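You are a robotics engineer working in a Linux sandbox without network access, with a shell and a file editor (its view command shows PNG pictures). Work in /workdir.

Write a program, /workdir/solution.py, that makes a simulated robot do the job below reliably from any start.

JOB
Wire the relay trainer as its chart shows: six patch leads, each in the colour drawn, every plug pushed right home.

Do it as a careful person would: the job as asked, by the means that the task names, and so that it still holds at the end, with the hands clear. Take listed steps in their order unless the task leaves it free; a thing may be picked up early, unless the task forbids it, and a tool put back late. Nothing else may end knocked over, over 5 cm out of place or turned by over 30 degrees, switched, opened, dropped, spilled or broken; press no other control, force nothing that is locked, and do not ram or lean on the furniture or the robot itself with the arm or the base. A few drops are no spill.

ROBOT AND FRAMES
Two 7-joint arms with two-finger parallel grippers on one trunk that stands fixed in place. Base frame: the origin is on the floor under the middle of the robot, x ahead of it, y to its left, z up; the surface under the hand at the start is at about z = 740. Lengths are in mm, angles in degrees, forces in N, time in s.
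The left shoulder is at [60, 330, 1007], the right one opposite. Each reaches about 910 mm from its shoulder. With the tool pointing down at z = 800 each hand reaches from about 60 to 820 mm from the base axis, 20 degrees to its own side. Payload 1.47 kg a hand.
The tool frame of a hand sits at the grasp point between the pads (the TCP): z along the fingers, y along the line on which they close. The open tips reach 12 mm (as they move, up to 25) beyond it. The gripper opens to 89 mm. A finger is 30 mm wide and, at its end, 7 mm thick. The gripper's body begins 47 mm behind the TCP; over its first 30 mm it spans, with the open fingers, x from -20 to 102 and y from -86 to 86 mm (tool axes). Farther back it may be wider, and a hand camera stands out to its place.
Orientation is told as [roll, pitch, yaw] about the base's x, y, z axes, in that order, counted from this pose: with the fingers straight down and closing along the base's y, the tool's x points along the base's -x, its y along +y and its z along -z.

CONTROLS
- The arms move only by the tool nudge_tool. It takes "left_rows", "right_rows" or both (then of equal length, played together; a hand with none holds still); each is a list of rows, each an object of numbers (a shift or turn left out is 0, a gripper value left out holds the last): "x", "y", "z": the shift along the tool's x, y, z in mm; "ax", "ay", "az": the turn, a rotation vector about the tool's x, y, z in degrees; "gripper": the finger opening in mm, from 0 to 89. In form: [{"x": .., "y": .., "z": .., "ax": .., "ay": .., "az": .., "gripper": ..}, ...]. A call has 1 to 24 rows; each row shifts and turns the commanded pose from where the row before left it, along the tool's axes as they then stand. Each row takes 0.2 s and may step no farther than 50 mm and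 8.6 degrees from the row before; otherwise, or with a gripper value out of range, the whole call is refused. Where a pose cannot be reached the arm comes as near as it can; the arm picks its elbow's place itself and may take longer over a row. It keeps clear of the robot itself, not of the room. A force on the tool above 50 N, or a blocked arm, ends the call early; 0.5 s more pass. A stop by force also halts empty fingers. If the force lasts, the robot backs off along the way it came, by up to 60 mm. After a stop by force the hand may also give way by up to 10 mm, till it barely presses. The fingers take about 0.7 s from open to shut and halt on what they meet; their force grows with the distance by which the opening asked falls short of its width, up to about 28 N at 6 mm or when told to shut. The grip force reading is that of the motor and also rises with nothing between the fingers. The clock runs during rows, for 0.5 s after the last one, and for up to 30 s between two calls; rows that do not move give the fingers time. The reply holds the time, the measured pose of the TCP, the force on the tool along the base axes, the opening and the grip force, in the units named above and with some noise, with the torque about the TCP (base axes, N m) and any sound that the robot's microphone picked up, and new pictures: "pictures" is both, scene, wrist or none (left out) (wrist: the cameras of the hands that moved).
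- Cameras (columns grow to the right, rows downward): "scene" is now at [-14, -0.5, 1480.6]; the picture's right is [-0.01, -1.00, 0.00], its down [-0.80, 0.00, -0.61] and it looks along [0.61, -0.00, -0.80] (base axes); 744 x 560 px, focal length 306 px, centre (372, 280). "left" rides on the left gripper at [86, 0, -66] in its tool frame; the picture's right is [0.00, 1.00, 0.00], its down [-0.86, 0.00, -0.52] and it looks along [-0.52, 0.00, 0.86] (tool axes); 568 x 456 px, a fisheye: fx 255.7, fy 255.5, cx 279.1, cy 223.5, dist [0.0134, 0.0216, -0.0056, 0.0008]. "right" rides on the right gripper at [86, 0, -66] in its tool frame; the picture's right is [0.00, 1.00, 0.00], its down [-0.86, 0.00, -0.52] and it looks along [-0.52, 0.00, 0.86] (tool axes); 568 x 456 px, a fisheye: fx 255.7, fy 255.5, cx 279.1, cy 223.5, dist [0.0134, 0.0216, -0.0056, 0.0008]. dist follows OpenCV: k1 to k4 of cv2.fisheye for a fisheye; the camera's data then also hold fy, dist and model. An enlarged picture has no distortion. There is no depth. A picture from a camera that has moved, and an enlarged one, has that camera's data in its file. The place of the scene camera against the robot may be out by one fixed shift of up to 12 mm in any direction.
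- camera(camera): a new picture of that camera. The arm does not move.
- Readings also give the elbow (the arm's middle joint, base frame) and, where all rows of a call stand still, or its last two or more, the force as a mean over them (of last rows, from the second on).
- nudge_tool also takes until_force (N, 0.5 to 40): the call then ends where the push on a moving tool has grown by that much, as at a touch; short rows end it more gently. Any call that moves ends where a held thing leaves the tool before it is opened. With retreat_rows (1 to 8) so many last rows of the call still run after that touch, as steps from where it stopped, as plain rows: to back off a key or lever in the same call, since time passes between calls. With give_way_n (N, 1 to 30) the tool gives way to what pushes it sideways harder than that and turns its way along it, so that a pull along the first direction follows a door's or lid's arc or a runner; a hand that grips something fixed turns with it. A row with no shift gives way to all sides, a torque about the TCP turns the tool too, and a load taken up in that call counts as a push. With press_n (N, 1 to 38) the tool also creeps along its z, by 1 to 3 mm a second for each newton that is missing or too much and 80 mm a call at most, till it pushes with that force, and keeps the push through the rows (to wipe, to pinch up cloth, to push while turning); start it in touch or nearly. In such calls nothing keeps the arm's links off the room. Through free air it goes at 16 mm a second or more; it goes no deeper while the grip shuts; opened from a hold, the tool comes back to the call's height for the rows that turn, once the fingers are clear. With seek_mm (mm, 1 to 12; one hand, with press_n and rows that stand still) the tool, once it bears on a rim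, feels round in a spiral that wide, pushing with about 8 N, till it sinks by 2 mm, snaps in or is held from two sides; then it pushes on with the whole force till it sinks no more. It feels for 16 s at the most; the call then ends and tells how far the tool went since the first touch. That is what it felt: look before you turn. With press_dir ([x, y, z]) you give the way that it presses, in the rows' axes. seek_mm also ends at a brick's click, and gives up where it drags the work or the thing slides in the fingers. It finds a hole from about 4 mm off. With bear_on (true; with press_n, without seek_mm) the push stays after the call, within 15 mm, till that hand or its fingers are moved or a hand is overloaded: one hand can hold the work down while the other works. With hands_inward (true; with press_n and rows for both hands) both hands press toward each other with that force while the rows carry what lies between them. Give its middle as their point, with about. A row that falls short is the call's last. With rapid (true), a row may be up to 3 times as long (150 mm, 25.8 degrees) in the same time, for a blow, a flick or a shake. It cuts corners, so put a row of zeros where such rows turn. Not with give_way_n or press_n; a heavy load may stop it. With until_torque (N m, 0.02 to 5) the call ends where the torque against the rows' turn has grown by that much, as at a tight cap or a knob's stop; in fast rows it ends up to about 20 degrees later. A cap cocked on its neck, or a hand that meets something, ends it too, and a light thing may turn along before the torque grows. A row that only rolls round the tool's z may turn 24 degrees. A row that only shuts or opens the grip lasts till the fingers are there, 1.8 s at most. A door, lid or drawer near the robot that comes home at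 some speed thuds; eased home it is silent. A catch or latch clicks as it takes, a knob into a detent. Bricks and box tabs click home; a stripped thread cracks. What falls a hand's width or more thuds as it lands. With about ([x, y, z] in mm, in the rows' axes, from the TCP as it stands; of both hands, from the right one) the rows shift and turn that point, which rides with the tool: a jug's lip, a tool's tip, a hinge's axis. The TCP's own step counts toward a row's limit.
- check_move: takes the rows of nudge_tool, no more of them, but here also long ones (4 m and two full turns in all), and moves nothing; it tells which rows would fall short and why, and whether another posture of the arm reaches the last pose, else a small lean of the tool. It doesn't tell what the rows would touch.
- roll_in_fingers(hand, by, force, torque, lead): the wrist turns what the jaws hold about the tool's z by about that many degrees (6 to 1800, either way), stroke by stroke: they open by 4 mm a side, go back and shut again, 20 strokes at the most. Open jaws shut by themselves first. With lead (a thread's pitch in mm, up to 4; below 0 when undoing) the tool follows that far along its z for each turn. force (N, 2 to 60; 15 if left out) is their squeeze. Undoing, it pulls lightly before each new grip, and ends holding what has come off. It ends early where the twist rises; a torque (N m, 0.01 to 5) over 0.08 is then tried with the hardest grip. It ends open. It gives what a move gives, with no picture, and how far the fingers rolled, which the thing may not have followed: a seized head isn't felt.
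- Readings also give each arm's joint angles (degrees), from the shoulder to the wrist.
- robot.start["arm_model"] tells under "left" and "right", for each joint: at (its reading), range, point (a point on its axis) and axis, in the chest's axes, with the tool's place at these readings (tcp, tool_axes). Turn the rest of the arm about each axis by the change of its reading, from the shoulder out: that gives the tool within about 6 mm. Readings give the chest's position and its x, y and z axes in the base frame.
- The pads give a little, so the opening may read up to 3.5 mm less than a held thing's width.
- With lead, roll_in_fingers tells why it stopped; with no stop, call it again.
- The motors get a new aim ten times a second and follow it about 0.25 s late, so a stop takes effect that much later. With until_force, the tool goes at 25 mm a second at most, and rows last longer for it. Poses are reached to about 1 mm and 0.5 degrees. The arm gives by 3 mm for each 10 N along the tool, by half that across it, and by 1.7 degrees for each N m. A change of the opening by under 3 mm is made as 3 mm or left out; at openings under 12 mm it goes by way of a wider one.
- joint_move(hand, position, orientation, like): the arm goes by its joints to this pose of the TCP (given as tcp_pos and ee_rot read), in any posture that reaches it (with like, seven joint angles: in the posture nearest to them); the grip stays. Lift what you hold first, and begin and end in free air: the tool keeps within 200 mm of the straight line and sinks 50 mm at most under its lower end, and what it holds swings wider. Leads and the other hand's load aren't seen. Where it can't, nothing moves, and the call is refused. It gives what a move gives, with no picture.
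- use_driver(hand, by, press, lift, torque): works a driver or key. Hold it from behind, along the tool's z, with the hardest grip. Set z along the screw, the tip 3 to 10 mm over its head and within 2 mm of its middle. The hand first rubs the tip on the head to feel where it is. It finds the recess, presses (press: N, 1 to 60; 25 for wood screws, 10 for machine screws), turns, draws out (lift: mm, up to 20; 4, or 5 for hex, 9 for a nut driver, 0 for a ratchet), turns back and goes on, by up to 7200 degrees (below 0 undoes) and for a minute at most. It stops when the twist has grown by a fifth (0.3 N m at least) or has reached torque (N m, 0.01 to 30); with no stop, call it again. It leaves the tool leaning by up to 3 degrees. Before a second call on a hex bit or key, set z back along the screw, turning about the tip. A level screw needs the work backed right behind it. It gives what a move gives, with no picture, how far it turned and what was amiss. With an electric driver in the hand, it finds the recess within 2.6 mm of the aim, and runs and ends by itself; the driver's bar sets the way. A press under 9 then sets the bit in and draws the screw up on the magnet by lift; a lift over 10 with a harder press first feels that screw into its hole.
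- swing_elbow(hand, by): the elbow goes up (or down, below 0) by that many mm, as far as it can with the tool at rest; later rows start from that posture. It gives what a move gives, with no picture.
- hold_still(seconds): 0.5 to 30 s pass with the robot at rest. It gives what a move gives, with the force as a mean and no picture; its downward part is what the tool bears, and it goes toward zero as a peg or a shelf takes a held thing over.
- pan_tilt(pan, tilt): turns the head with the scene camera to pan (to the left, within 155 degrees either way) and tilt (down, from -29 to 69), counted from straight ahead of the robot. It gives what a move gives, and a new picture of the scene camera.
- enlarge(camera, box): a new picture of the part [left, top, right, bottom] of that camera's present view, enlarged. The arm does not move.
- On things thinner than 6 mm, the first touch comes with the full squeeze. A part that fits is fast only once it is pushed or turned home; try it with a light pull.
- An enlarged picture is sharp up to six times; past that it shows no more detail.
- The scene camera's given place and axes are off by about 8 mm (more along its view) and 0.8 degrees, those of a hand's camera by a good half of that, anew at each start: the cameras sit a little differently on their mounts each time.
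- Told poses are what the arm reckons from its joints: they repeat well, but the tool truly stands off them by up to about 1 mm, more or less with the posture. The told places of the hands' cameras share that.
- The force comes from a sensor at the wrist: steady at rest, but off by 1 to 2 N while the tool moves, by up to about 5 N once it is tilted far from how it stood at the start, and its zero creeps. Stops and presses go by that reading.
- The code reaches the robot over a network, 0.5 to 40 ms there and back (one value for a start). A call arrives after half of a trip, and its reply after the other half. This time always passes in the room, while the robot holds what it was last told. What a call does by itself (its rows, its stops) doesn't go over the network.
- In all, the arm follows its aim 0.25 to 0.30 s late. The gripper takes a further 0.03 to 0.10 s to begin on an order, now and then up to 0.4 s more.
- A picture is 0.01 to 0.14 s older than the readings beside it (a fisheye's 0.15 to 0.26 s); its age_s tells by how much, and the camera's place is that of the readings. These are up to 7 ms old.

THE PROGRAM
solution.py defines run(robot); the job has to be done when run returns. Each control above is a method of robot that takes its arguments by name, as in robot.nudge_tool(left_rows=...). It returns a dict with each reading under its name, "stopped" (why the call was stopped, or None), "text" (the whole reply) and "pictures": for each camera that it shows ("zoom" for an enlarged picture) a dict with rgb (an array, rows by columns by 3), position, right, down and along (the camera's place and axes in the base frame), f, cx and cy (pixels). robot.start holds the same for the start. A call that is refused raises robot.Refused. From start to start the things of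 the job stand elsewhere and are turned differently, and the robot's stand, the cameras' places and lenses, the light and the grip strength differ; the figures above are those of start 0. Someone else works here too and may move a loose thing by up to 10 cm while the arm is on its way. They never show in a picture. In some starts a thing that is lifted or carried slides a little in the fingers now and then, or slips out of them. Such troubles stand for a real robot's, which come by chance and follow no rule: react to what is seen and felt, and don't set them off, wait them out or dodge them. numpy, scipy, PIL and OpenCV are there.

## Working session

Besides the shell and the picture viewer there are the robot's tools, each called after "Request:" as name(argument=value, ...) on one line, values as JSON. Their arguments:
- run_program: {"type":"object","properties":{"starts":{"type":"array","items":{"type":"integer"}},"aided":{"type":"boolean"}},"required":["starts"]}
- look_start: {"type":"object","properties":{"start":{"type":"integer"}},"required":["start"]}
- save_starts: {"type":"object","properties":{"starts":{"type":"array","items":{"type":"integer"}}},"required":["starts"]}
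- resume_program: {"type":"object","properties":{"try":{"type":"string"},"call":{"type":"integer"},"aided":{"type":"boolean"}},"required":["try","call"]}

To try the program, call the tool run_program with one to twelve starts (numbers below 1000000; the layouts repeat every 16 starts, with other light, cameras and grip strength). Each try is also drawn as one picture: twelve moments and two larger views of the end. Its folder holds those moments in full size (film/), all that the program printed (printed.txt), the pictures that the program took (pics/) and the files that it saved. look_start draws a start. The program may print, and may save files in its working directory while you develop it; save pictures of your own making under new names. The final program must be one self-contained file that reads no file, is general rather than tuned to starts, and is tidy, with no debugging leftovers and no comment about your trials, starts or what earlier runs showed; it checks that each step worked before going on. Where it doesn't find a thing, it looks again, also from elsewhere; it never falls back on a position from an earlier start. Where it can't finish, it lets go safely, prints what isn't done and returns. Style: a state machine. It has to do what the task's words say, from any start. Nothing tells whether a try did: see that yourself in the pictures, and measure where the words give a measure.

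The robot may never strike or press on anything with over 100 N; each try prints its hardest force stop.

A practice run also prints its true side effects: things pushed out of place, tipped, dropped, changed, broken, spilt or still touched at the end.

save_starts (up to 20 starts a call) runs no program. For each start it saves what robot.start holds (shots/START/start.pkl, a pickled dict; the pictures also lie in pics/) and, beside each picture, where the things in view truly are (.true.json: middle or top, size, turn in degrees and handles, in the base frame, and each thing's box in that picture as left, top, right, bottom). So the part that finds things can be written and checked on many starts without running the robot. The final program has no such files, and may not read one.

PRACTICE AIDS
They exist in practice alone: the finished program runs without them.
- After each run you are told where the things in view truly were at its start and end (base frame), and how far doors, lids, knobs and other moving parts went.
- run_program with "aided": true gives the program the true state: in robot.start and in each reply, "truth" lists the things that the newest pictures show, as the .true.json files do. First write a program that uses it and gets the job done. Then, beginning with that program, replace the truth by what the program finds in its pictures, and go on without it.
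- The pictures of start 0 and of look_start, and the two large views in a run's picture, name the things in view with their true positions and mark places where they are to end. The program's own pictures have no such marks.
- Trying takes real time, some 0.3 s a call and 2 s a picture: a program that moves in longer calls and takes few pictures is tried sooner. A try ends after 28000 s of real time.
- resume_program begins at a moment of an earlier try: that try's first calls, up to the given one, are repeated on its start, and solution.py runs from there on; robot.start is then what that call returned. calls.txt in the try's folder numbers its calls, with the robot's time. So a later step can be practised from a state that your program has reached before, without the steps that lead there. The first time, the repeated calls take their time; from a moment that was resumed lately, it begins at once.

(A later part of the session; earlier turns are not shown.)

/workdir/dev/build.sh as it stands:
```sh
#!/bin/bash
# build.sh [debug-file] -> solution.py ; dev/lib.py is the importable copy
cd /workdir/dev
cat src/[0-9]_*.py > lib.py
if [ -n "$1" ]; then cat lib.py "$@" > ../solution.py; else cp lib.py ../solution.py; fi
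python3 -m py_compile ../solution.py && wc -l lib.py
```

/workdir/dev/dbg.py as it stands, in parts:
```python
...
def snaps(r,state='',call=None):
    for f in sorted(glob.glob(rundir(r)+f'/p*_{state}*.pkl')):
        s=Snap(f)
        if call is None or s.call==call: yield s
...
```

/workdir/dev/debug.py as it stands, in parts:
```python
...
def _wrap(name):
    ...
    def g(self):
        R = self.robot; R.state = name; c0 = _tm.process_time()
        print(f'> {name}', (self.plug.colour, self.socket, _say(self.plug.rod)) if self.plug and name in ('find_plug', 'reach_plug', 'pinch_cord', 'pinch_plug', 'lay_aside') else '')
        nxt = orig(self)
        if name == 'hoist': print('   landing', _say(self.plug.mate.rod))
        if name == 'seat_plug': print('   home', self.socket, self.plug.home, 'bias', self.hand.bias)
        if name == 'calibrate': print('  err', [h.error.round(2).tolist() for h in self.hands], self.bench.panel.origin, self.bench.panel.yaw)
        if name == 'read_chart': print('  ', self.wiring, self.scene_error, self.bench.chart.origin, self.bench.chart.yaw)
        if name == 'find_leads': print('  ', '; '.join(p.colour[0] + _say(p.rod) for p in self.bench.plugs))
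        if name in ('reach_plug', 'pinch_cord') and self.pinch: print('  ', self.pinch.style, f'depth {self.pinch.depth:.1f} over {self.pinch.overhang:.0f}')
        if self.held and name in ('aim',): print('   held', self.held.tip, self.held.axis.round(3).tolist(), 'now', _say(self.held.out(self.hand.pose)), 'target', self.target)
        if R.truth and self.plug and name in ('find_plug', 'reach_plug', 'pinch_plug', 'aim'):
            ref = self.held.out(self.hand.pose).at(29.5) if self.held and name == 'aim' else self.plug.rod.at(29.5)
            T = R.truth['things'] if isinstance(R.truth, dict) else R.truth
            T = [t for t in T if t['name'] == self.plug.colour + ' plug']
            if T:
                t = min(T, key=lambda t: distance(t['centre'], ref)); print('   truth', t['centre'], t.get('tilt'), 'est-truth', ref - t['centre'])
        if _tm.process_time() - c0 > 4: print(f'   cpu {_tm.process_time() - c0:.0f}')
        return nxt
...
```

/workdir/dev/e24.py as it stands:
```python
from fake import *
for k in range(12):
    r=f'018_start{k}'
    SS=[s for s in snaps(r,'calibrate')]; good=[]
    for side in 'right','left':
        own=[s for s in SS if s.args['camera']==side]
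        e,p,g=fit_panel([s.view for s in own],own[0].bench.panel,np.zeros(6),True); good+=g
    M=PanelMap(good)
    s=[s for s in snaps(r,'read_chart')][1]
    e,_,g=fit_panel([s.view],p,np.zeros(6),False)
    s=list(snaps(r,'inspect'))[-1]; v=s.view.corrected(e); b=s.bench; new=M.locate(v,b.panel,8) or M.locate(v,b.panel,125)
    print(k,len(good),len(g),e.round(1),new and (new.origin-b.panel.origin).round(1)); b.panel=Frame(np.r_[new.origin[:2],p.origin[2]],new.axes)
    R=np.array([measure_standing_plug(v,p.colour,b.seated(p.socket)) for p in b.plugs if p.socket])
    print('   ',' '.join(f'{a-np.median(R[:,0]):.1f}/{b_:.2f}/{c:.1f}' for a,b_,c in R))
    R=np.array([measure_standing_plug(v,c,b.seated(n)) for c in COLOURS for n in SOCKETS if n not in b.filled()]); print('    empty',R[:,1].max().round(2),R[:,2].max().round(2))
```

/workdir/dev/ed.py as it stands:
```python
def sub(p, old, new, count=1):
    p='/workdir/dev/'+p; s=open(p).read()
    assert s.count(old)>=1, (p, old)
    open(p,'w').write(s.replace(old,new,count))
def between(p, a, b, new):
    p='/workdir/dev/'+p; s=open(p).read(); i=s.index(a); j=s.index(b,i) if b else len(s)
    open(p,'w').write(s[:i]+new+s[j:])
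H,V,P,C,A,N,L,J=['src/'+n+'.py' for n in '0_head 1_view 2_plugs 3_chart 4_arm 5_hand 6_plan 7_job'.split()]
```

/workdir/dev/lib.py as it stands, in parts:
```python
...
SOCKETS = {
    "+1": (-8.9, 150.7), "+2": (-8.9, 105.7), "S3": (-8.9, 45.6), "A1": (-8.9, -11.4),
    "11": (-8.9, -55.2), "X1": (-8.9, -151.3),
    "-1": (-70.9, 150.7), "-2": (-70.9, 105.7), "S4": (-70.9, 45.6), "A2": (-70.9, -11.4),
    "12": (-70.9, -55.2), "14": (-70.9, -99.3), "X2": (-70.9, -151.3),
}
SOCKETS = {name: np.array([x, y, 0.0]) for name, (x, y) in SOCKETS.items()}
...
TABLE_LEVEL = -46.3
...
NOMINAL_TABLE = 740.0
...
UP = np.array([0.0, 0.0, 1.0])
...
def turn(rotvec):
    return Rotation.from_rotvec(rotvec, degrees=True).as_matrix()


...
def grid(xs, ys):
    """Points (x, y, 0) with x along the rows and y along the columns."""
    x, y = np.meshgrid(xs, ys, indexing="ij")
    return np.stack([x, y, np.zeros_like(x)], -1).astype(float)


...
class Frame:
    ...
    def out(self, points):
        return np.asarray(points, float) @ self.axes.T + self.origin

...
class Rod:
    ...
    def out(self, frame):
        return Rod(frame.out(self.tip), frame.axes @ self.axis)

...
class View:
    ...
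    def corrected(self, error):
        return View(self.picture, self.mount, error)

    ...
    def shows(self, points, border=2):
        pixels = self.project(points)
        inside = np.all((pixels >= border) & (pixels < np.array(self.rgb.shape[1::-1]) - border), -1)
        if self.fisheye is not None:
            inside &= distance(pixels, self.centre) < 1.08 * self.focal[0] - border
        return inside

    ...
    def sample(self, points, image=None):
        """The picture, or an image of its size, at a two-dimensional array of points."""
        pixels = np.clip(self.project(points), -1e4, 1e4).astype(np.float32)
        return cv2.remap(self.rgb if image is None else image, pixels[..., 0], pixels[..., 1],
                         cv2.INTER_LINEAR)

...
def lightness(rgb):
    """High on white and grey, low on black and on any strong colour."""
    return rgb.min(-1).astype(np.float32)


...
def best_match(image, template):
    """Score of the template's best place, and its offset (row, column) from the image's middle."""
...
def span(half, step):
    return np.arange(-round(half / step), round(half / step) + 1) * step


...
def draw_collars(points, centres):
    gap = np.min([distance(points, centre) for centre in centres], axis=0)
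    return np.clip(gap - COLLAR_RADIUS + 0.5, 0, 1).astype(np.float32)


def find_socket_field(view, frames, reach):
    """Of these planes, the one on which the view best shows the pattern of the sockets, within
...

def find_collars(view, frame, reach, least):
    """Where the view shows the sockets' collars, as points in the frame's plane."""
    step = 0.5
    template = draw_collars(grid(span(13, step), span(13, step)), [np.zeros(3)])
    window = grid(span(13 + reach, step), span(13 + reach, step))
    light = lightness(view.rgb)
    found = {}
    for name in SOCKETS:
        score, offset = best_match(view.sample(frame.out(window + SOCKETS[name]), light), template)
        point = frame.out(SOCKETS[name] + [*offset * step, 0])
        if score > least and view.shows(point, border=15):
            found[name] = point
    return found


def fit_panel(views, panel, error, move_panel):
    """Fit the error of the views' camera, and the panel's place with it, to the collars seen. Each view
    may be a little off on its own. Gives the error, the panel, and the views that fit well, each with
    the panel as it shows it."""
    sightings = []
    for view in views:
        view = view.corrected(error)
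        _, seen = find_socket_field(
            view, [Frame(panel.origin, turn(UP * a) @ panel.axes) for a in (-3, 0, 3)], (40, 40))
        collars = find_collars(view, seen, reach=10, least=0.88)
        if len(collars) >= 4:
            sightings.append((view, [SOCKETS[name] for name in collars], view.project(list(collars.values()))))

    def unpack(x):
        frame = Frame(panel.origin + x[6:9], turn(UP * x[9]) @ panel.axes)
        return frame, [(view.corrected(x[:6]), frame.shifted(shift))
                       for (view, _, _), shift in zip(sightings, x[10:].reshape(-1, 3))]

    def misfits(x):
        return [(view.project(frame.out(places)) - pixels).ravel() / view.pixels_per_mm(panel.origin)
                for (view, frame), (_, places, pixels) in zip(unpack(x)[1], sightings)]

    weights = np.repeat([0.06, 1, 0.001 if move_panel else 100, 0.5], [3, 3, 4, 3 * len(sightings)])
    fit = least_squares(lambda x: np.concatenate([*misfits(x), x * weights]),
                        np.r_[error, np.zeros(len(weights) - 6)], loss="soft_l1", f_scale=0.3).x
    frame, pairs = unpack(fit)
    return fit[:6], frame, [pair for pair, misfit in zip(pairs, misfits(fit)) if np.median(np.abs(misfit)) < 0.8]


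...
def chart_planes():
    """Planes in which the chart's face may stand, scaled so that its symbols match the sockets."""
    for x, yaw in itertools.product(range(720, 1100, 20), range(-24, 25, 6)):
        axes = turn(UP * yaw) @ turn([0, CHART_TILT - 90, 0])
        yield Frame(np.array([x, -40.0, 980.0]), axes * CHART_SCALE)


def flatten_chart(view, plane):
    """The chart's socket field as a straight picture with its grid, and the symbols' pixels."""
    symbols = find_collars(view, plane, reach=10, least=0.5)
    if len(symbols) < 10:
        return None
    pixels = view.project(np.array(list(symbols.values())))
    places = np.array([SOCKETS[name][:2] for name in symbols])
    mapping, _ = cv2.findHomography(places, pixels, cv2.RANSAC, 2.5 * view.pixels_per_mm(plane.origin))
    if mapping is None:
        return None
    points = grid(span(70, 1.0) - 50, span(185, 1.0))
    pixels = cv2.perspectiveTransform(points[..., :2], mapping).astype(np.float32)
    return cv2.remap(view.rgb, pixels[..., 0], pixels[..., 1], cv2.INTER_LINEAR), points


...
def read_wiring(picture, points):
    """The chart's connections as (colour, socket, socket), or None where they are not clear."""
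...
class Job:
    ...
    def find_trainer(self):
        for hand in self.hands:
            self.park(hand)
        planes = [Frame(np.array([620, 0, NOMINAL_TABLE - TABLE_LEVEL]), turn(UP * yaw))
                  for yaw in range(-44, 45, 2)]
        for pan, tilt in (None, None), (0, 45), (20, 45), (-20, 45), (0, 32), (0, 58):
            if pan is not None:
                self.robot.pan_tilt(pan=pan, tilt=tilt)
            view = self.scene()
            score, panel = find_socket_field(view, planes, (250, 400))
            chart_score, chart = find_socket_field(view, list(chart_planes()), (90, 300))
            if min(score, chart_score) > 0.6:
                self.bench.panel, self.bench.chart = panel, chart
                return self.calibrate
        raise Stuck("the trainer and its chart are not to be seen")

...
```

```bash
cd /workdir/dev; sed -n 331,650p src/7_job.py; cat fake.py dbg.py
```

```text
                plug.rod, pinch = rod, make_pinch(rod, style, relief)
                if not pinch.deep_enough:
                    again = self.reach_plug
                elif self.pick_up(pinch):
                    return self.lay_aside if not style.fit_to_plug_in else self.carry if plug.mate.socket else self.hoist
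        hand.glide(self.pinch.hover)
        self.fumbles += 1
        self.setback(f"a {plug.colour} plug cannot be picked up")
        return again

    def pinch_cord(self):
        """Where the fingers cannot get at the plug, take its cord, as seen from several sides."""
        bench, plug, views = self.bench, self.plug, []
        outwards = azimuth_of(plug.rod.middle - bench.panel.origin)
        for bearing in -60, 0, 60, 180:
            if self.go_over(plug.rod.at(90), 80 * direction(outwards + bearing + 25 * self.setbacks)):
                views.append(self.hand.look())
        self.fumbles = 0
        self.setback(f"a {plug.colour} plug cannot be got at")
        if len(views) < 3:
            return self.find_plug
        path, seen = trace_cord(views, plug.colour, plug.rod)

        def ways(hand):
            options = []
            for at in range(5, len(path) - 2, 3):
                if seen[at - 2:at + 3].min() >= 3 and (not options or at < 18):
                    stretch = Rod.around(path[at - 1:at + 2].mean(0), unit(path[at - 2] - path[at + 2]))
                    for cost, pinch, joints in bench.pinches(hand, plug, stretch, CORD_STYLES):
                        pinch.overhang = distance(path[1:at + 1], path[:at]).sum() + TAIL - BODY_MIDDLE
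                        options.append((cost - 10 + at / 4 - pinch.depth / 2, pinch, joints))
            return sorted(options, key=lambda option: option[0])

        if self.hover_over(ways):
            ready = self.pinch.ready
            if (self.hand.glide(ready.shifted(25 * UP), ready, step=18, opening=self.pinch.style.opening)
                    and self.pick_up(self.pinch)):
                return self.lay_aside
            self.hand.glide(self.pinch.hover)
        return self.find_plug

    def pick_up(self, pinch):
        """From the ready pose, feel down to the pinch, close and lift. False where nothing is held."""
        hand, self.pinch = self.hand, pinch
        self.plug.disturbed = self.plug.mate.disturbed = True
        hand.glide(pinch.pose.shifted(-17 * pinch.inwards))
        hand.glide(pinch.pose.shifted(3 * pinch.inwards), step=3, until_force=3)
        short = (pinch.pose.origin - hand.pose.origin) @ pinch.inwards
        if short < 2.5:
            hand.grip(0, wait=2)
            if self.holding():
                self.held = Rod(pinch.held.tip + short * pinch.inwards @ pinch.pose.axes, pinch.held.axis)
                hand.shift(70 * UP, step=14)
                if self.holding():
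                    return True
            self.held = None
            hand.grip(pinch.style.opening)
        return False

    def holding(self):
        least, most = (1.2, 7.5) if self.pinch.overhang else (10.5, 14.5)
        return least < self.hand.opening < most

    def lost_plug(self):
        """The plug has slipped out: open the fingers and look for it below."""
        hand, plug = self.hand, self.plug
        plug.rod = Rod.around(np.r_[hand.pose.origin[:2], self.bench.table + BODY_RADIUS], direction(0))
        if not plug.mate.socket and hand.pose.origin[2] > self.bench.table + HANG_HEIGHT / 2:
            plug.mate.rod = plug.rod
        self.held = None
        hand.grip(24, wait=1)
        hand.shift(40 * UP, until_force=10)
        self.setback(f"a {plug.colour} plug keeps slipping away")
        return self.find_plug

    def set_down(self):
        """Put what is held on an open place, and let go. False where none can be reached."""
        bench, hand, plug, overhang = self.bench, self.hand, self.plug, self.pinch.overhang
        free = bench.relief(8, arcs=True, without=[plug])
        for rod in bench.resting_places(plug, plug.mate.socket or self.socket, self.held.out(hand.pose))[:150]:
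            pose = lying_pose(self.held, Rod(rod.at(overhang), rod.axis))
            if (free.gap(pose.out(hand_points(30))).min() > 6 and free.gap(pose.out(finger_points(30))).min() > -3
                    and self.go_to(hand, pose.shifted(75 * UP))):
                break
        else:
            return False
        if self.holding():
            hand.glide(pose.shifted(14 * UP), step=16)
            hand.shift(-25 * UP, step=3, until_force=3)
        plug.rod, self.held = rod, None
        hand.grip(26, wait=1)
        hand.shift(70 * UP)
        return True

    def lay_aside(self):
        """Put the plug where it can be taken in the way that plugging in needs."""
        if not self.set_down():
            raise Stuck(f"there is no room to take a {self.plug.colour} plug anew")
        self.fumbles = 0
        self.setback(f"a {self.plug.colour} plug cannot be taken well")
        return self.find_plug

    def put_off(self):
        """Let go of the plug that makes trouble, and turn to the others."""
        if self.held and not self.set_down():
            self.hand.shift(-200 * UP, step=5, until_force=3)
            self.held = None
            self.hand.grip(26, wait=1)
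            self.hand.shift(70 * UP)
        self.plug.put_off += 1
        self.plug.disturbed = True
        return self.choose

    # ---- states: plugging in

    def hoist(self):
        """Lift the lead until it hangs free, and take it round to the open table in front of the trainer.
        Its other end lands there on the way to the socket, and is not dragged against the trainer."""
        bench, hand, plug = self.bench, self.hand, self.plug
        options = [(cost + more, socket, heading, landing) for socket in self.sockets
                   for cost, heading, _ in bench.approaches(hand, plug, self.held, socket)[:12]
                   for more, landing in bench.landings(hand, plug, socket, heading)]
        if not options:
            self.socket = min(self.sockets, key=lambda socket: distance(plug.rod.middle, bench.floor_of(socket)))
            return self.lay_aside
        _, self.socket, heading, landing = min(options, key=lambda option: option[0])
        facing = heading + 35 * np.sign(landing.axis @ direction(heading + 90))
        for places in bench.hoist_way(plug.rod.at(TAIL), landing.tip):
            sides = [facing] if distance(places[0], landing.tip) < 1 else facing + np.array([0, -40, 40, -80, 80])
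            self.go_to(hand, *bench.hanging_poses(places, sides), gently=True)
            if not self.holding():
                return self.lost_plug
        hand.glide(hand.pose.shifted(-40 * UP), hand.pose.shifted(-110 * UP - 50 * landing.axis), step=16)
        plug.mate.rod = landing
        return self.carry

    def carry(self):
        """Take the plug to where it hangs near its socket, with the socket in view."""
        bench, hand, plug = self.bench, self.hand, self.plug
        floor, mate = bench.floor_of(self.socket), plug.mate.rod.middle
        allowed = bench.clearance(hand, bench.relief(8, arcs=True, without=[plug]), 2, self.held)
        for _, self.heading, joints in bench.approaches(hand, plug, self.held, self.socket, trailing=mate)[:12]:
            across = direction(self.heading + 90)
            across *= np.sign(across @ (mate - floor))
            poses = [plumb_pose(self.held, self.heading, floor + 42 * across - 30 * direction(self.heading) + rise * UP)
                     for rise in range(35, 110, 12)]
            postures, reached = hand.arm.solve(np.array([pose.origin for pose in poses]), poses[0].axes,
                                               [joints] * len(poses), rounds=10)
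            postures = postures[reached & allowed(postures)]
            arrived = len(postures) and self.go(hand, postures[0])
            if not self.holding():
                return self.lost_plug
            if arrived:
                return self.aim
        return self.lay_aside

    def aim(self):
        """See where the socket is and how the plug sits in the fingers."""
        bench, hand = self.bench, self.hand
        moved = self.track_panel(hand.look())
        close = hand.zoom(self.held.out(hand.pose).rings([(-8, 16), (TAIL + 8, 16)]))
        held, share = measure_held_plug(close, self.plug.colour, hand.pose, self.held)
        if share < 0.5:
            self.setback("the plug cannot be made out between the fingers")
            return self.lay_aside
        turned, self.held = held.axis @ self.held.axis < 0.995, held
        if turned or moved is not None and moved > 10:
            self.setback("the plug or the trainer does not keep its place")
            return self.carry
        self.target = bench.floor_of(self.socket) + hand.bias
        return self.start_plug

    def depth(self):
        """How far the held plug's tip is below the mouth of the bore."""
        return self.target[2] - self.held.out(self.hand.pose).tip[2]

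    def plumb_over(self, along, across, rise):
        offset = along * direction(self.heading) + across * direction(self.heading + 90) + rise * UP
        return plumb_pose(self.held, self.heading, self.target + offset)

    def start_plug(self):
        """Touch the panel with the pin to learn its height, then feel for the bore and lower the pin
        into it, far enough for the plug to stand."""
        hand = self.hand
        hand.glide(self.plumb_over(-15, 0, max(-self.depth(), 10)), self.plumb_over(-15, 0, 8), step=12)
        hand.shift(-17 * UP, step=2, until_force=3)
        miss = self.depth() + PANEL_LEVEL - COLLAR_FLOOR
        if abs(miss) < 7.5:
            now = self.held.out(hand.pose)
            sight = now.tip - hand.pose.out(HAND_CAMERA)
            self.held = Rod(now.tip + sight * miss / sight[2], now.axis).into(hand.pose)
            for along, across in PECKS:
                if not self.holding():
                    break
                hand.glide(hand.pose.shifted((self.depth() + 3.5) * UP), self.plumb_over(along, across, 3.5), step=10)
                hand.shift(-11 * UP, step=2, until_force=3)
                if self.depth() > 0.9 and self.sinks():
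                    hand.bias += 0.6 * (self.held.out(hand.pose).tip - self.target) * [1, 1, 0]
                    return self.seat_plug
        if not self.holding():
            return self.lost_plug
        hand.shift(35 * UP, step=12)
        self.setback(f"the bore of socket {self.socket} cannot be found")
        return self.carry

    def sinks(self):
        """Press the held plug in, as far as the pinch bears it. False where the pin is not in the bore."""
        self.hand.press(9, rows=7)
        if 3.5 < self.depth() < 9.5:
            self.hand.press(15, rows=7)
        if 3.5 < self.depth() < 8.5:
            self.hand.press(15, rows=10, rock=1.5)
        return self.depth() > 6 and self.holding()

    def seat_plug(self):
        """Let go, close the fingers on the sleeve above the plug's shoulder, and push it home."""
        hand, plug = self.hand, self.plug
        plug.socket, plug.rod = self.socket, self.bench.seated(self.socket)
        tip = self.held.out(hand.pose).tip if self.held else plug.rod.tip
        self.held = None
        for rise in 7, 10.5, 3.5:
            pose = plumb_pose(PUSHING_HOLD, self.heading, tip + rise * UP)
            hand.grip(24, wait=1)
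            hand.glide(pose, step=12)
            hand.glide(pose)
            hand.grip(0, wait=1)
            if 4.5 < hand.opening < 10:
                plug.home = self.push_home()
                break
        hand.grip(24, wait=2)
        hand.glide(*way_out(hand.pose), step=15)
        return self.choose

    def push_home(self):
        """Push harder by steps, and rock the plug if it sticks. False where it neither snaps in nor is
        home already. The push stays on until the fingers open, lest they draw the plug up again."""
        hand, heard = self.hand, len(self.hand.sounds)
        firm = [hand.press(force) for force in (12, 22, 30, 38)][-1]
        if not firm or "snap" not in hand.sounds[heard:]:
            hand.press(24, rows=10, rock=1.5)
            firm = [hand.press(force) for force in (30, 38)][-1]
        proud = (PUSHING_HOLD.out(hand.pose).tip - self.plug.rod.tip)[2]
        return firm and ("snap" in hand.sounds[heard:] or -4 < proud < 2.2)

    # ---- states: checking

    def not_home(self):
        return [plug for plug in self.bench.plugs if plug.socket and not plug.home and plug.put_off < self.ROUNDS]

    def inspect(self):
        """Look at all plugs in their sockets. One that is out is done anew, one that is proud pushed again."""
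        bench = self.bench
        for hand in self.hands:
            self.park(hand)
            hand.sounds = ""
        view = self.scene(bench.block(TRAINER_BLOCKS[0]) + 20 * UP)
        moved = self.track_panel(view)
        if moved is None or moved > 15:
            self.setback("the wired trainer cannot be made out")
            self.robot.pan_tilt(pan=float(azimuth_of(bench.panel.origin)), tilt=44 + 6 * (self.setbacks % 2))
            return self.inspect
        seen = {plug: measure_standing_plug(view, plug.colour, plug.rod) for plug in bench.plugs if plug.socket}
        for plug, (rise, share, coloured) in seen.items():
            if coloured < 0.25:
                plug.rod = Rod.around(np.r_[plug.rod.tip[:2], bench.table + BODY_RADIUS], direction(0))
                plug.socket, plug.home, plug.disturbed = None, False, True
                plug.put_off += 1
            elif share > 0.42 and rise > np.median([other[0] for other in seen.values()]) + 2.4:
                plug.home = False
        if self.not_home():
            self.plug = self.not_home()[0]
            return self.return_to_plug
        return self.choose if self.open_tasks() else None

    def return_to_plug(self):
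        """Bring the open fingers round the sleeve of a plug that stands in its socket."""
        plug, self.socket = self.plug, self.plug.socket
        plug.put_off += 1

        def way_in():
            pose = plumb_pose(PUSHING_HOLD, self.heading, plug.rod.tip + 2 * UP)
            return way_out(pose)[::-1]

        options = [(cost, hand, heading) for hand in self.hands
                   for cost, heading, _ in self.bench.approaches(hand, plug, PUSHING_HOLD, plug.socket)[:6]]
        for _, hand, self.heading in sorted(options, key=lambda option: option[0]):
            self.take_turn(hand)
            if self.go_to(hand, way_in()[0]):
                self.track_panel(hand.look())
                if hand.glide(*way_in(), step=10, opening=24, until_force=8):
                    return self.seat_plug
                hand.glide(*way_out(hand.pose), step=15)
                break
        return self.choose

    # ---- the end

    def finish(self):
        for hand in self.hands:
            try:
                self.park(hand)
            except Stuck as reason:
                print(f"Not done: {reason}.")
        done = {plug.socket for plug in self.bench.plugs if plug.home}
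        if not self.wiring:
            print("Not done: no lead is plugged in.")
        for colour, *ends in self.wiring or []:
            if not done.issuperset(ends):
                print(f"Not done: the {colour} lead from {ends[0]} to {ends[1]}.")


def run(robot):
    Job(robot).run()
from dbg import *
import dbg
dbg.rundir=lambda r:f'/workdir/runs/{r}'
class Fake:
    class Refused(Exception): pass
    def __init__(s,k):
        s.start=pickle.load(open(f'/workdir/shots/{k%16}/start.pkl','rb')); s.arms={d:Arm(s.start,d) for d in('left','right')}
        s.q={d:np.array(s.start[d+'_joint angles'],float) for d in s.arms}; s.w=12.7; s.verbose=True
    def reply(s):
        r={'stopped':None,'text':''}
        for d,a in s.arms.items():
            p=a.pose(s.q[d]); r[d+'_tcp_pos']=p.origin; r[d+'_ee_rot']=Rotation.from_matrix(p.axes@TOOL_DOWN).as_euler('xyz',degrees=True); r[d+'_joint angles']=s.q[d].copy(); r[d+'_gripper_width']=s.w
        return r
    def joint_move(s,hand,like,**k):
        s.q[hand]=np.array(like); 
        if s.verbose: print('  jm',hand,np.round(k['position']),s.q[hand].round())
        return s.reply()
    def place(s,hand,pose,seed):
        q,ok=s.arms[hand].solve(pose.origin[None],pose.axes[None],[seed]); s.q[hand]=q[0]; return ok[0]
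    def nudge_tool(s,**k):
        d='left' if 'left_rows' in k else 'right'; p=s.arms[d].pose(s.q[d])
        for r in k[d+'_rows']:
            p=Frame(p.out([r.get(a,0) for a in 'xyz']),p.axes@turn([r.get(a,0) for a in('ax','ay','az')])); s.place(d,p,s.q[d])
        if s.verbose: print('  nudge',d,p.origin.round())
        return s.reply()
def job_at(run,n,joints,held=True,lift=70):
    s=snap(run,n); k=int(run.split('start')[1]); F=Fake(k); j=Job(F); j.bench=s.bench; j.plug=s.P; j.socket=s.socket; j.sockets=[s.socket]
    j.hand=j.hands[s.hand=='right']; F.q[s.hand]=np.array(joints,float)
    if held:
        j.pinch=make_pinch(s.P.rod,STYLES[0],s.bench.relief(1.5,without=[s.P])); j.held=j.pinch.held
        F.place(s.hand,j.pinch.pose.shifted(lift*UP),joints)
    for h in j.hands: h.reply=F.reply()
    return j,F,s
import pickle,glob,time,sys,os
from lib import *
np.set_printoptions(precision=2,suppress=True,linewidth=180)
class Snap:
    def __init__(s,f):
        d=pickle.load(open(f,'rb')); s.__dict__.update(d); s.f=f
        cam=d['args'].get('camera','scene'); pic=list(d['reply']['pictures'].values())[0]
        s.tool=Frame(*d['poses'][cam]) if cam!='scene' else None
        s.view=View(pic,np.eye(3),d['scene_error']) if cam=='scene' else View(pic,s.tool.axes,d['errors'][cam])
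        s.bench=b=Bench(); b.panel=d['panel'] and Frame(*d['panel']); b.chart=d['chart'] and Frame(*d['chart'])
        b.plugs=[Plug(c,Rod(t,a),socket=k) for c,t,a,k in d['plugs']]
        for i,p in enumerate(b.plugs): p.mate=b.plugs[i^1]
        s.P=None if d['plug'] is None else b.plugs[d['plug']]
        s.H=d['held'] and Rod(*d['held'])
        T=d['reply'].get('truth') or []; s.T=T['things'] if isinstance(T,dict) else T
    def true(s,rod,colour=None):
        T=[t for t in s.T if t['name']==(colour or s.P.colour)+' plug']
        if not T: return None
        t=min(T,key=lambda t:distance(t['centre'],rod.at(29.5))); return rod.at(29.5)-t['centre'],t.get('tilt')
def rundir(r): return sorted(glob.glob(f'/workdir/runs/{r}*'))[0]
def snap(r,n): return Snap(glob.glob(rundir(r)+f'/p{n:03d}_*.pkl')[0])
def snaps(r,state='',call=None):
    for f in sorted(glob.glob(rundir(r)+f'/p*_{state}*.pkl')):
        s=Snap(f)
        if call is None or s.call==call: yield s
def say(rod): return f'mid{rod.at(29.5)} az{azimuth_of(rod.axis):.1f} el{elevation_of(rod.axis):.1f}'
def overlay(view,rod,held=False,size=420,half=45,text=''):
    c=view.project(rod.middle); k=size/2/(half*view.pixels_per_mm(rod.middle))
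    im=cv2.warpAffine(view.rgb,np.c_[k*np.eye(2),size/2-k*c],(size,size),flags=cv2.INTER_CUBIC)[...,::-1].copy()
    for p in (view.project(plug_edges(rod,view.frame.origin,held)[0])-c)*k+size/2: cv2.circle(im,(int(p[0]*8),int(p[1]*8)),8,(0,255,0),-1,cv2.LINE_AA,3)
    cv2.putText(im,text,(3,14),0,.45,(255,255,255),1)
    return im
def sheet(ims,cols=4):
    h=max(i.shape[0] for i in ims);w=max(i.shape[1] for i in ims)
    ims=[np.pad(i,((0,h-i.shape[0]),(0,w-i.shape[1]),(0,0))) for i in ims]
    while len(ims)%cols: ims.append(np.zeros_like(ims[0]))
    cv2.imwrite('/workdir/v/m.png',np.vstack([np.hstack(ims[i:i+cols]) for i in range(0,len(ims),cols)]))
```

```bash
cd /workdir/dev; ./build.sh debug.py; cat > e25.py <<'EOF'
from fake import *
for k in range(12):
    r=f'018_start{k}'
    s=[s for s in snaps(r,'read_chart')][1]
    panel=s.bench.panel; view=s.view.corrected(np.zeros(6))
    sc, seen = find_socket_field(view, [Frame(panel.origin, turn(UP * a) @ panel.axes) for a in (-3, 0, 3)], (40, 40))
    step=.5; reach=10
    template = draw_collars(grid(span(13, step), span(13, step)), [np.zeros(3)])
    window = grid(span(13 + reach, step), span(13 + reach, step)); light=lightness(view.rgb)
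    print(k,round(sc,2),np.array([best_match(view.sample(seen.out(window + SOCKETS[n]), light), template)[0] for n in SOCKETS]))
EOF
python3 e25.py
```

```text
1959 lib.py
0 0.84 [0.95 0.95 0.94 0.94 0.94 0.94 0.95 0.95 0.94 0.95 0.94 0.94 0.94]
1 0.78 [0.53 0.93 0.93 0.94 0.94 0.95 0.72 0.93 0.93 0.94 0.95 0.95 0.95]
2 0.86 [0.96 0.96 0.96 0.96 0.96 0.96 0.96 0.96 0.96 0.96 0.96 0.96 0.96]
3 0.78 [0.94 0.93 0.93 0.93 0.92 0.92 0.94 0.94 0.93 0.93 0.93 0.93 0.92]
4 0.7 [0.93 0.93 0.92 0.92 0.92 0.91 0.93 0.93 0.92 0.93 0.93 0.92 0.91]
5 0.62 [0.86 0.86 0.85 0.85 0.85 0.84 0.87 0.87 0.86 0.86 0.86 0.85 0.85]
6 0.83 [0.93 0.94 0.93 0.93 0.93 0.93 0.94 0.94 0.94 0.94 0.94 0.94 0.94]
7 0.81 [0.94 0.94 0.93 0.94 0.94 0.93 0.94 0.94 0.94 0.94 0.94 0.94 0.93]
8 0.82 [0.92 0.93 0.92 0.92 0.92 0.92 0.92 0.93 0.92 0.93 0.93 0.92 0.92]
9 0.87 [0.96 0.95 0.95 0.95 0.95 0.94 0.95 0.95 0.95 0.95 0.95 0.94 0.93]
10 0.83 [0.97 0.97 0.97 0.96 0.97 0.97 0.97 0.97 0.97 0.97 0.97 0.96 0.97]
11 0.7 [0.9  0.89 0.88 0.88 0.88 0.87 0.9  0.9  0.88 0.89 0.89 0.88 0.87]
```

```bash
cd /workdir/dev; cat > e26.py <<'EOF'
from fake import *
planes = [Frame(np.array([620, 0, NOMINAL_TABLE - TABLE_LEVEL]), turn(UP * yaw)) for yaw in range(-44, 45, 2)]
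for k in range(12):
    r=f'018_start{k}'
    s=[s for s in snaps(r,'find_trainer')][0]
    a=find_socket_field(s.view, planes, (250, 400)); b=find_socket_field(s.view, list(chart_planes()), (90, 300))
    # a wrong place for comparison
    far=[Frame(np.array([620, 700, NOMINAL_TABLE - TABLE_LEVEL]), turn(UP * yaw)) for yaw in range(-44, 45, 4)]
    print(k,round(a[0],2),round(b[0],2),round(find_socket_field(s.view, far, (250, 250))[0],2))
EOF
python3 e26.py; ls /workdir/shots | tr '\n' ' '
```

```text
0 0.88 0.9 0.28
1 0.83 0.84 0.25
2 0.9 0.88 0.38
3 0.85 0.84 0.29
4 0.82 0.85 0.26
5 0.71 0.81 0.25
6 0.86 0.81 0.26
7 0.86 0.9 0.28
8 0.86 0.83 0.25
9 0.89 0.85 0.29
10 0.89 0.87 0.23
11 0.78 0.79 0.62
0 1 10 11 12 13 14 15 2 3 4 5 6 7 8 9 
```

```bash
cd /workdir/dev; cat > m3.py <<'EOF'
from ed import *
between(V,'def find_collars','def fit_panel','''def find_collars(view, frame, leeway):
    """Where the view shows the sockets' collars, as points in the frame's plane. Those that match
    worse than the best by more than `leeway` are left out."""
    step = 0.5
    template = draw_collars(grid(span(13, step), span(13, step)), [np.zeros(3)])
    window = grid(span(23, step), span(23, step))
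    light = lightness(view.rgb)
    found = {}
    for name in SOCKETS:
        score, offset = best_match(view.sample(frame.out(window + SOCKETS[name]), light), template)
        point = frame.out(SOCKETS[name] + [*offset * step, 0])
        if view.shows(point, border=15):
            found[name] = (score, point)
    least = max([0.8] + [score for score, _ in found.values()]) - leeway
    return {name: point for name, (score, point) in found.items() if score > least}


''')
sub(V,'find_collars(view, seen, reach=10, least=0.88)','find_collars(view, seen, leeway=0.08)')
sub(C,'find_collars(view, plane, reach=10, least=0.5)','find_collars(view, plane, leeway=0.35)')
sub(J,'if min(score, chart_score) > 0.6:','if min(score, chart_score) > 0.5:')
EOF
python3 m3.py; ./build.sh debug.py; cat > e27.py <<'EOF'
from fake import *
for k in range(12):
    r=f'018_start{k}'
    s=[s for s in snaps(r,'read_chart')][-1]
    print(k,len(find_collars(s.view,s.bench.chart,0.35)), end=' ')
    _, ch = find_socket_field(s.view, [Frame(s.bench.chart.origin + [x, 0, 0], turn(UP * yaw) @ s.bench.chart.axes) for x in range(-20, 21, 10) for yaw in range(-6, 7, 2)], (30, 30))
    step=.5;template = draw_collars(grid(span(13, step), span(13, step)), [np.zeros(3)])
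    window = grid(span(23, step), span(23, step)); light=lightness(s.view.rgb)
    print(np.array([best_match(s.view.sample(ch.out(window + SOCKETS[n]), light), template)[0] for n in SOCKETS]), bool(read_wiring(*flatten_chart(s.view,ch))))
EOF
python3 e27.py; python3 e24.py
```

```text
1961 lib.py
0 13 [0.88 0.89 0.88 0.86 0.88 0.87 0.9  0.9  0.86 0.89 0.94 0.86 0.9 ] True
1 0 [0.88 0.9  0.89 0.87 0.88 0.87 0.91 0.91 0.86 0.9  0.94 0.87 0.91] True
2 13 [0.88 0.89 0.88 0.86 0.88 0.86 0.9  0.9  0.85 0.89 0.93 0.86 0.89] True
3 0 [0.88 0.89 0.88 0.86 0.88 0.87 0.9  0.9  0.86 0.89 0.94 0.87 0.89] True
4 0 [0.87 0.89 0.87 0.86 0.87 0.86 0.9  0.9  0.85 0.89 0.94 0.86 0.89] True
5 0 [0.87 0.89 0.87 0.85 0.87 0.86 0.9  0.9  0.84 0.89 0.94 0.86 0.89] True
6 2 [0.86 0.87 0.85 0.83 0.85 0.84 0.88 0.88 0.82 0.86 0.92 0.83 0.87] True
7 0 [0.88 0.89 0.88 0.86 0.88 0.87 0.9  0.9  0.86 0.9  0.95 0.87 0.9 ] True
8 0 [0.86 0.88 0.86 0.85 0.86 0.86 0.89 0.89 0.84 0.87 0.93 0.84 0.88] True
9 13 [0.87 0.88 0.87 0.86 0.86 0.87 0.89 0.89 0.85 0.88 0.93 0.86 0.89] True
10 13 [0.88 0.89 0.88 0.87 0.88 0.88 0.9  0.9  0.86 0.89 0.94 0.87 0.9 ] True
11 0 [0.87 0.88 0.86 0.84 0.86 0.84 0.89 0.89 0.84 0.88 0.93 0.84 0.88] True
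0 8 1 [ 2.7  2.6 -7.   0.5  0.2  0.1] [1.5 0.7 0. ]
    0.1/0.59/0.6 0.4/0.61/0.9 0.2/0.54/0.5 -0.2/0.67/0.9 -0.0/0.59/0.7 -0.3/0.62/0.9 -0.2/0.59/0.9 -0.5/0.56/0.5 -0.3/0.56/0.9 0.7/0.60/0.9 0.7/0.52/0.9 0.0/0.64/0.9
    empty 0.29 0.43
1 8 1 [  2.2  -5.6 -15.9  -1.1  -0.   -0.4] [1.4 0.2 0. ]
    0.6/0.49/0.4 0.3/0.50/0.5 0.2/0.62/0.8 0.0/0.57/0.7 -0.2/0.57/0.9 1.8/0.62/0.9 -0.7/0.46/0.6 -0.0/0.67/0.9 0.9/0.56/0.9 -0.4/0.57/0.9 -0.5/0.51/0.9 -0.2/0.56/0.9
    empty 0.23 0.0
2 8 1 [-12.3  -1.3   7.5  -0.3   0.2  -0. ] [2.5 1.  0. ]
    0.0/0.48/0.4 0.1/0.53/0.5 0.1/0.48/0.9 0.9/0.57/0.8 0.1/0.67/0.9 -0.2/0.57/0.5 -0.0/0.61/0.5 -0.4/0.65/0.9 1.6/0.58/0.9 -0.1/0.57/0.9 -0.1/0.58/0.9 -0.2/0.54/0.9
    empty 0.21 0.0
3 8 1 [-1.1  1.8 -8.1  0.8  0.6 -0. ] [0.2 1.4 0. ]
    -0.1/0.50/0.3 -0.0/0.51/0.9 -1.9/0.59/0.7 0.3/0.54/0.9 3.3/0.55/1.0 0.2/0.60/0.9 -0.2/0.59/0.9 0.1/0.54/0.6 0.1/0.60/0.9 -0.2/0.57/0.9 0.0/0.65/0.9 -0.0/0.43/0.9
    empty 0.27 0.36
4 8 1 [  4.7  -4.  -12.2   0.6   0.1  -0.9] [ 1.7 -0.6  0. ]
    0.2/0.57/0.9 -0.2/0.56/0.8 -0.0/0.41/0.9 0.1/0.61/0.9 1.5/0.55/0.9 0.1/0.61/0.5 -0.0/0.60/0.9 0.0/0.62/0.9 -0.7/0.66/0.9 -0.4/0.67/0.9 -0.0/0.61/0.9 0.1/0.66/0.9
    empty 0.13 0.0
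5 7 1 [  3.7  -1.3 -20.3   0.    0.8   0.5] [3.3 0.6 0. ]
    0.3/0.44/0.9 0.1/0.56/0.9 -2.3/0.46/0.9 0.0/0.64/0.9 0.3/0.66/0.9 0.1/0.64/0.9 -0.1/0.61/0.9 0.3/0.49/0.8 -0.4/0.59/0.9 -0.9/0.65/0.9 -0.3/0.73/0.9 -0.0/0.62/0.9
    empty 0.14 0.0
6 7 1 [ -5.1  -2.3 -10.9  -0.4  -0.6  -0.2] [-1.3 -1.   0. ]
    -0.2/0.57/0.9 0.0/0.65/0.5 -0.1/0.53/0.5 0.5/0.45/0.4 0.5/0.67/0.9 0.1/0.44/0.4 -0.5/0.55/0.6 0.1/0.60/0.9 -0.1/0.59/0.9 -0.5/0.62/0.9 0.2/0.60/0.9 -0.0/0.60/0.9
    empty 0.19 0.0
7 8 1 [-1.1 -4.4 -6.3 -0.   0.6  0.2] [0.4 1.3 0. ]
    -0.1/0.52/0.6 0.2/0.52/0.9 0.2/0.55/0.9 1.1/0.52/0.9 -0.8/0.62/0.9 0.1/0.59/0.8 0.3/0.62/0.9 0.0/0.64/0.9 -0.7/0.68/0.9 -0.3/0.57/0.9 -0.0/0.49/0.9 -0.3/0.57/0.9
    empty 0.25 0.0
8 8 1 [-4.9 -9.2 -5.6 -0.2  0.2 -0.4] [0.9 0.1 0. ]
    0.2/0.56/0.9 0.2/0.52/0.9 -0.2/0.57/0.9 0.0/0.55/0.9 0.1/0.53/0.9 0.1/0.57/0.9 -0.0/0.60/0.9 5.5/0.30/0.9 -0.0/0.49/0.9 -0.1/0.52/0.9 -0.6/0.55/0.9 -0.3/0.61/0.9
    empty 0.27 0.0
9 8 1 [-2.3  6.5  0.2  0.3 -0.4  0.1] [ 0.7 -0.2  0. ]
    0.1/0.46/0.6 -0.1/0.64/0.9 -0.2/0.68/0.9 0.1/0.59/0.9 0.4/0.60/0.9 0.6/0.60/0.9 0.0/0.56/0.8 -0.2/0.64/0.9 -0.4/0.65/0.9 0.5/0.44/1.0 -0.3/0.66/0.9
    empty 0.2 0.0
10 8 1 [-18.1  10.2  10.7   0.2  -0.1  -0.2] [1.4 0.4 0. ]
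    0.2/0.61/0.9 0.3/0.59/0.9 -1.3/0.45/0.7 0.1/0.59/0.9 1.2/0.54/0.9 -0.6/0.60/0.9 -0.1/0.57/0.9 -0.0/0.60/0.9 0.0/0.60/0.9 -0.2/0.59/0.9 -0.1/0.54/0.9 0.3/0.61/0.9
    empty 0.24 0.0
11 8 1 [ -1.5  16.5 -14.4   0.4   0.3  -1.5] [-1.1 -3.   0. ]
    7.6/0.39/1.0 -0.2/0.57/0.9 0.0/0.51/0.9 0.0/0.57/0.9 0.4/0.70/0.9 -0.1/0.52/0.9 -0.3/0.59/0.8 0.0/0.59/0.9 0.7/0.75/0.9 -0.1/0.50/0.9 -0.4/0.64/0.9
    empty 0.28 0.05
```

```bash
cd /workdir/dev; cat > m4.py <<'EOF'
from ed import *
sub(J,'if coloured < 0.25:','if share < 0.36 and coloured < 0.5:')
sub(J,'elif share > 0.42 and rise','elif share > 0.36 and rise')
EOF
python3 m4.py; ./build.sh debug.py; cat brief.sh log.sh
```

```text
1961 lib.py
#!/bin/bash
# brief.sh RUN... : trouble only, with line numbers
for r in "$@"; do echo "=== $r"; /workdir/dev/log.sh $r | grep -nE '^> (pinch_cord|lay_aside|lost|search|put_off|return)|!!|home .* False|Stuck|Not done|END|Error|File|limit|blocked|heard|hang False' | grep -v "heard: snap'\]" | cut -c1-${W:-120}; done
#!/bin/bash
# log.sh RUN [from] [to]
sed -e 's/stopped in row \([0-9]*\)[^:]*: the force on the tool changed.*/T\1/' -e "s/{'until_force': \([0-9]*\)}/uf\1/; s/{'press_n': \([0-9]*\)}/pn\1/; s/, / /g; s/  */ /g; s/nudge/n/; s/joint /j /" $(ls /workdir/runs/$1/log.txt 2>/dev/null || ls /workdir/runs/$1/printed.txt) | cut -c1-${W:-150} | sed -n "${2:-1},${3:-9999}p"
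```

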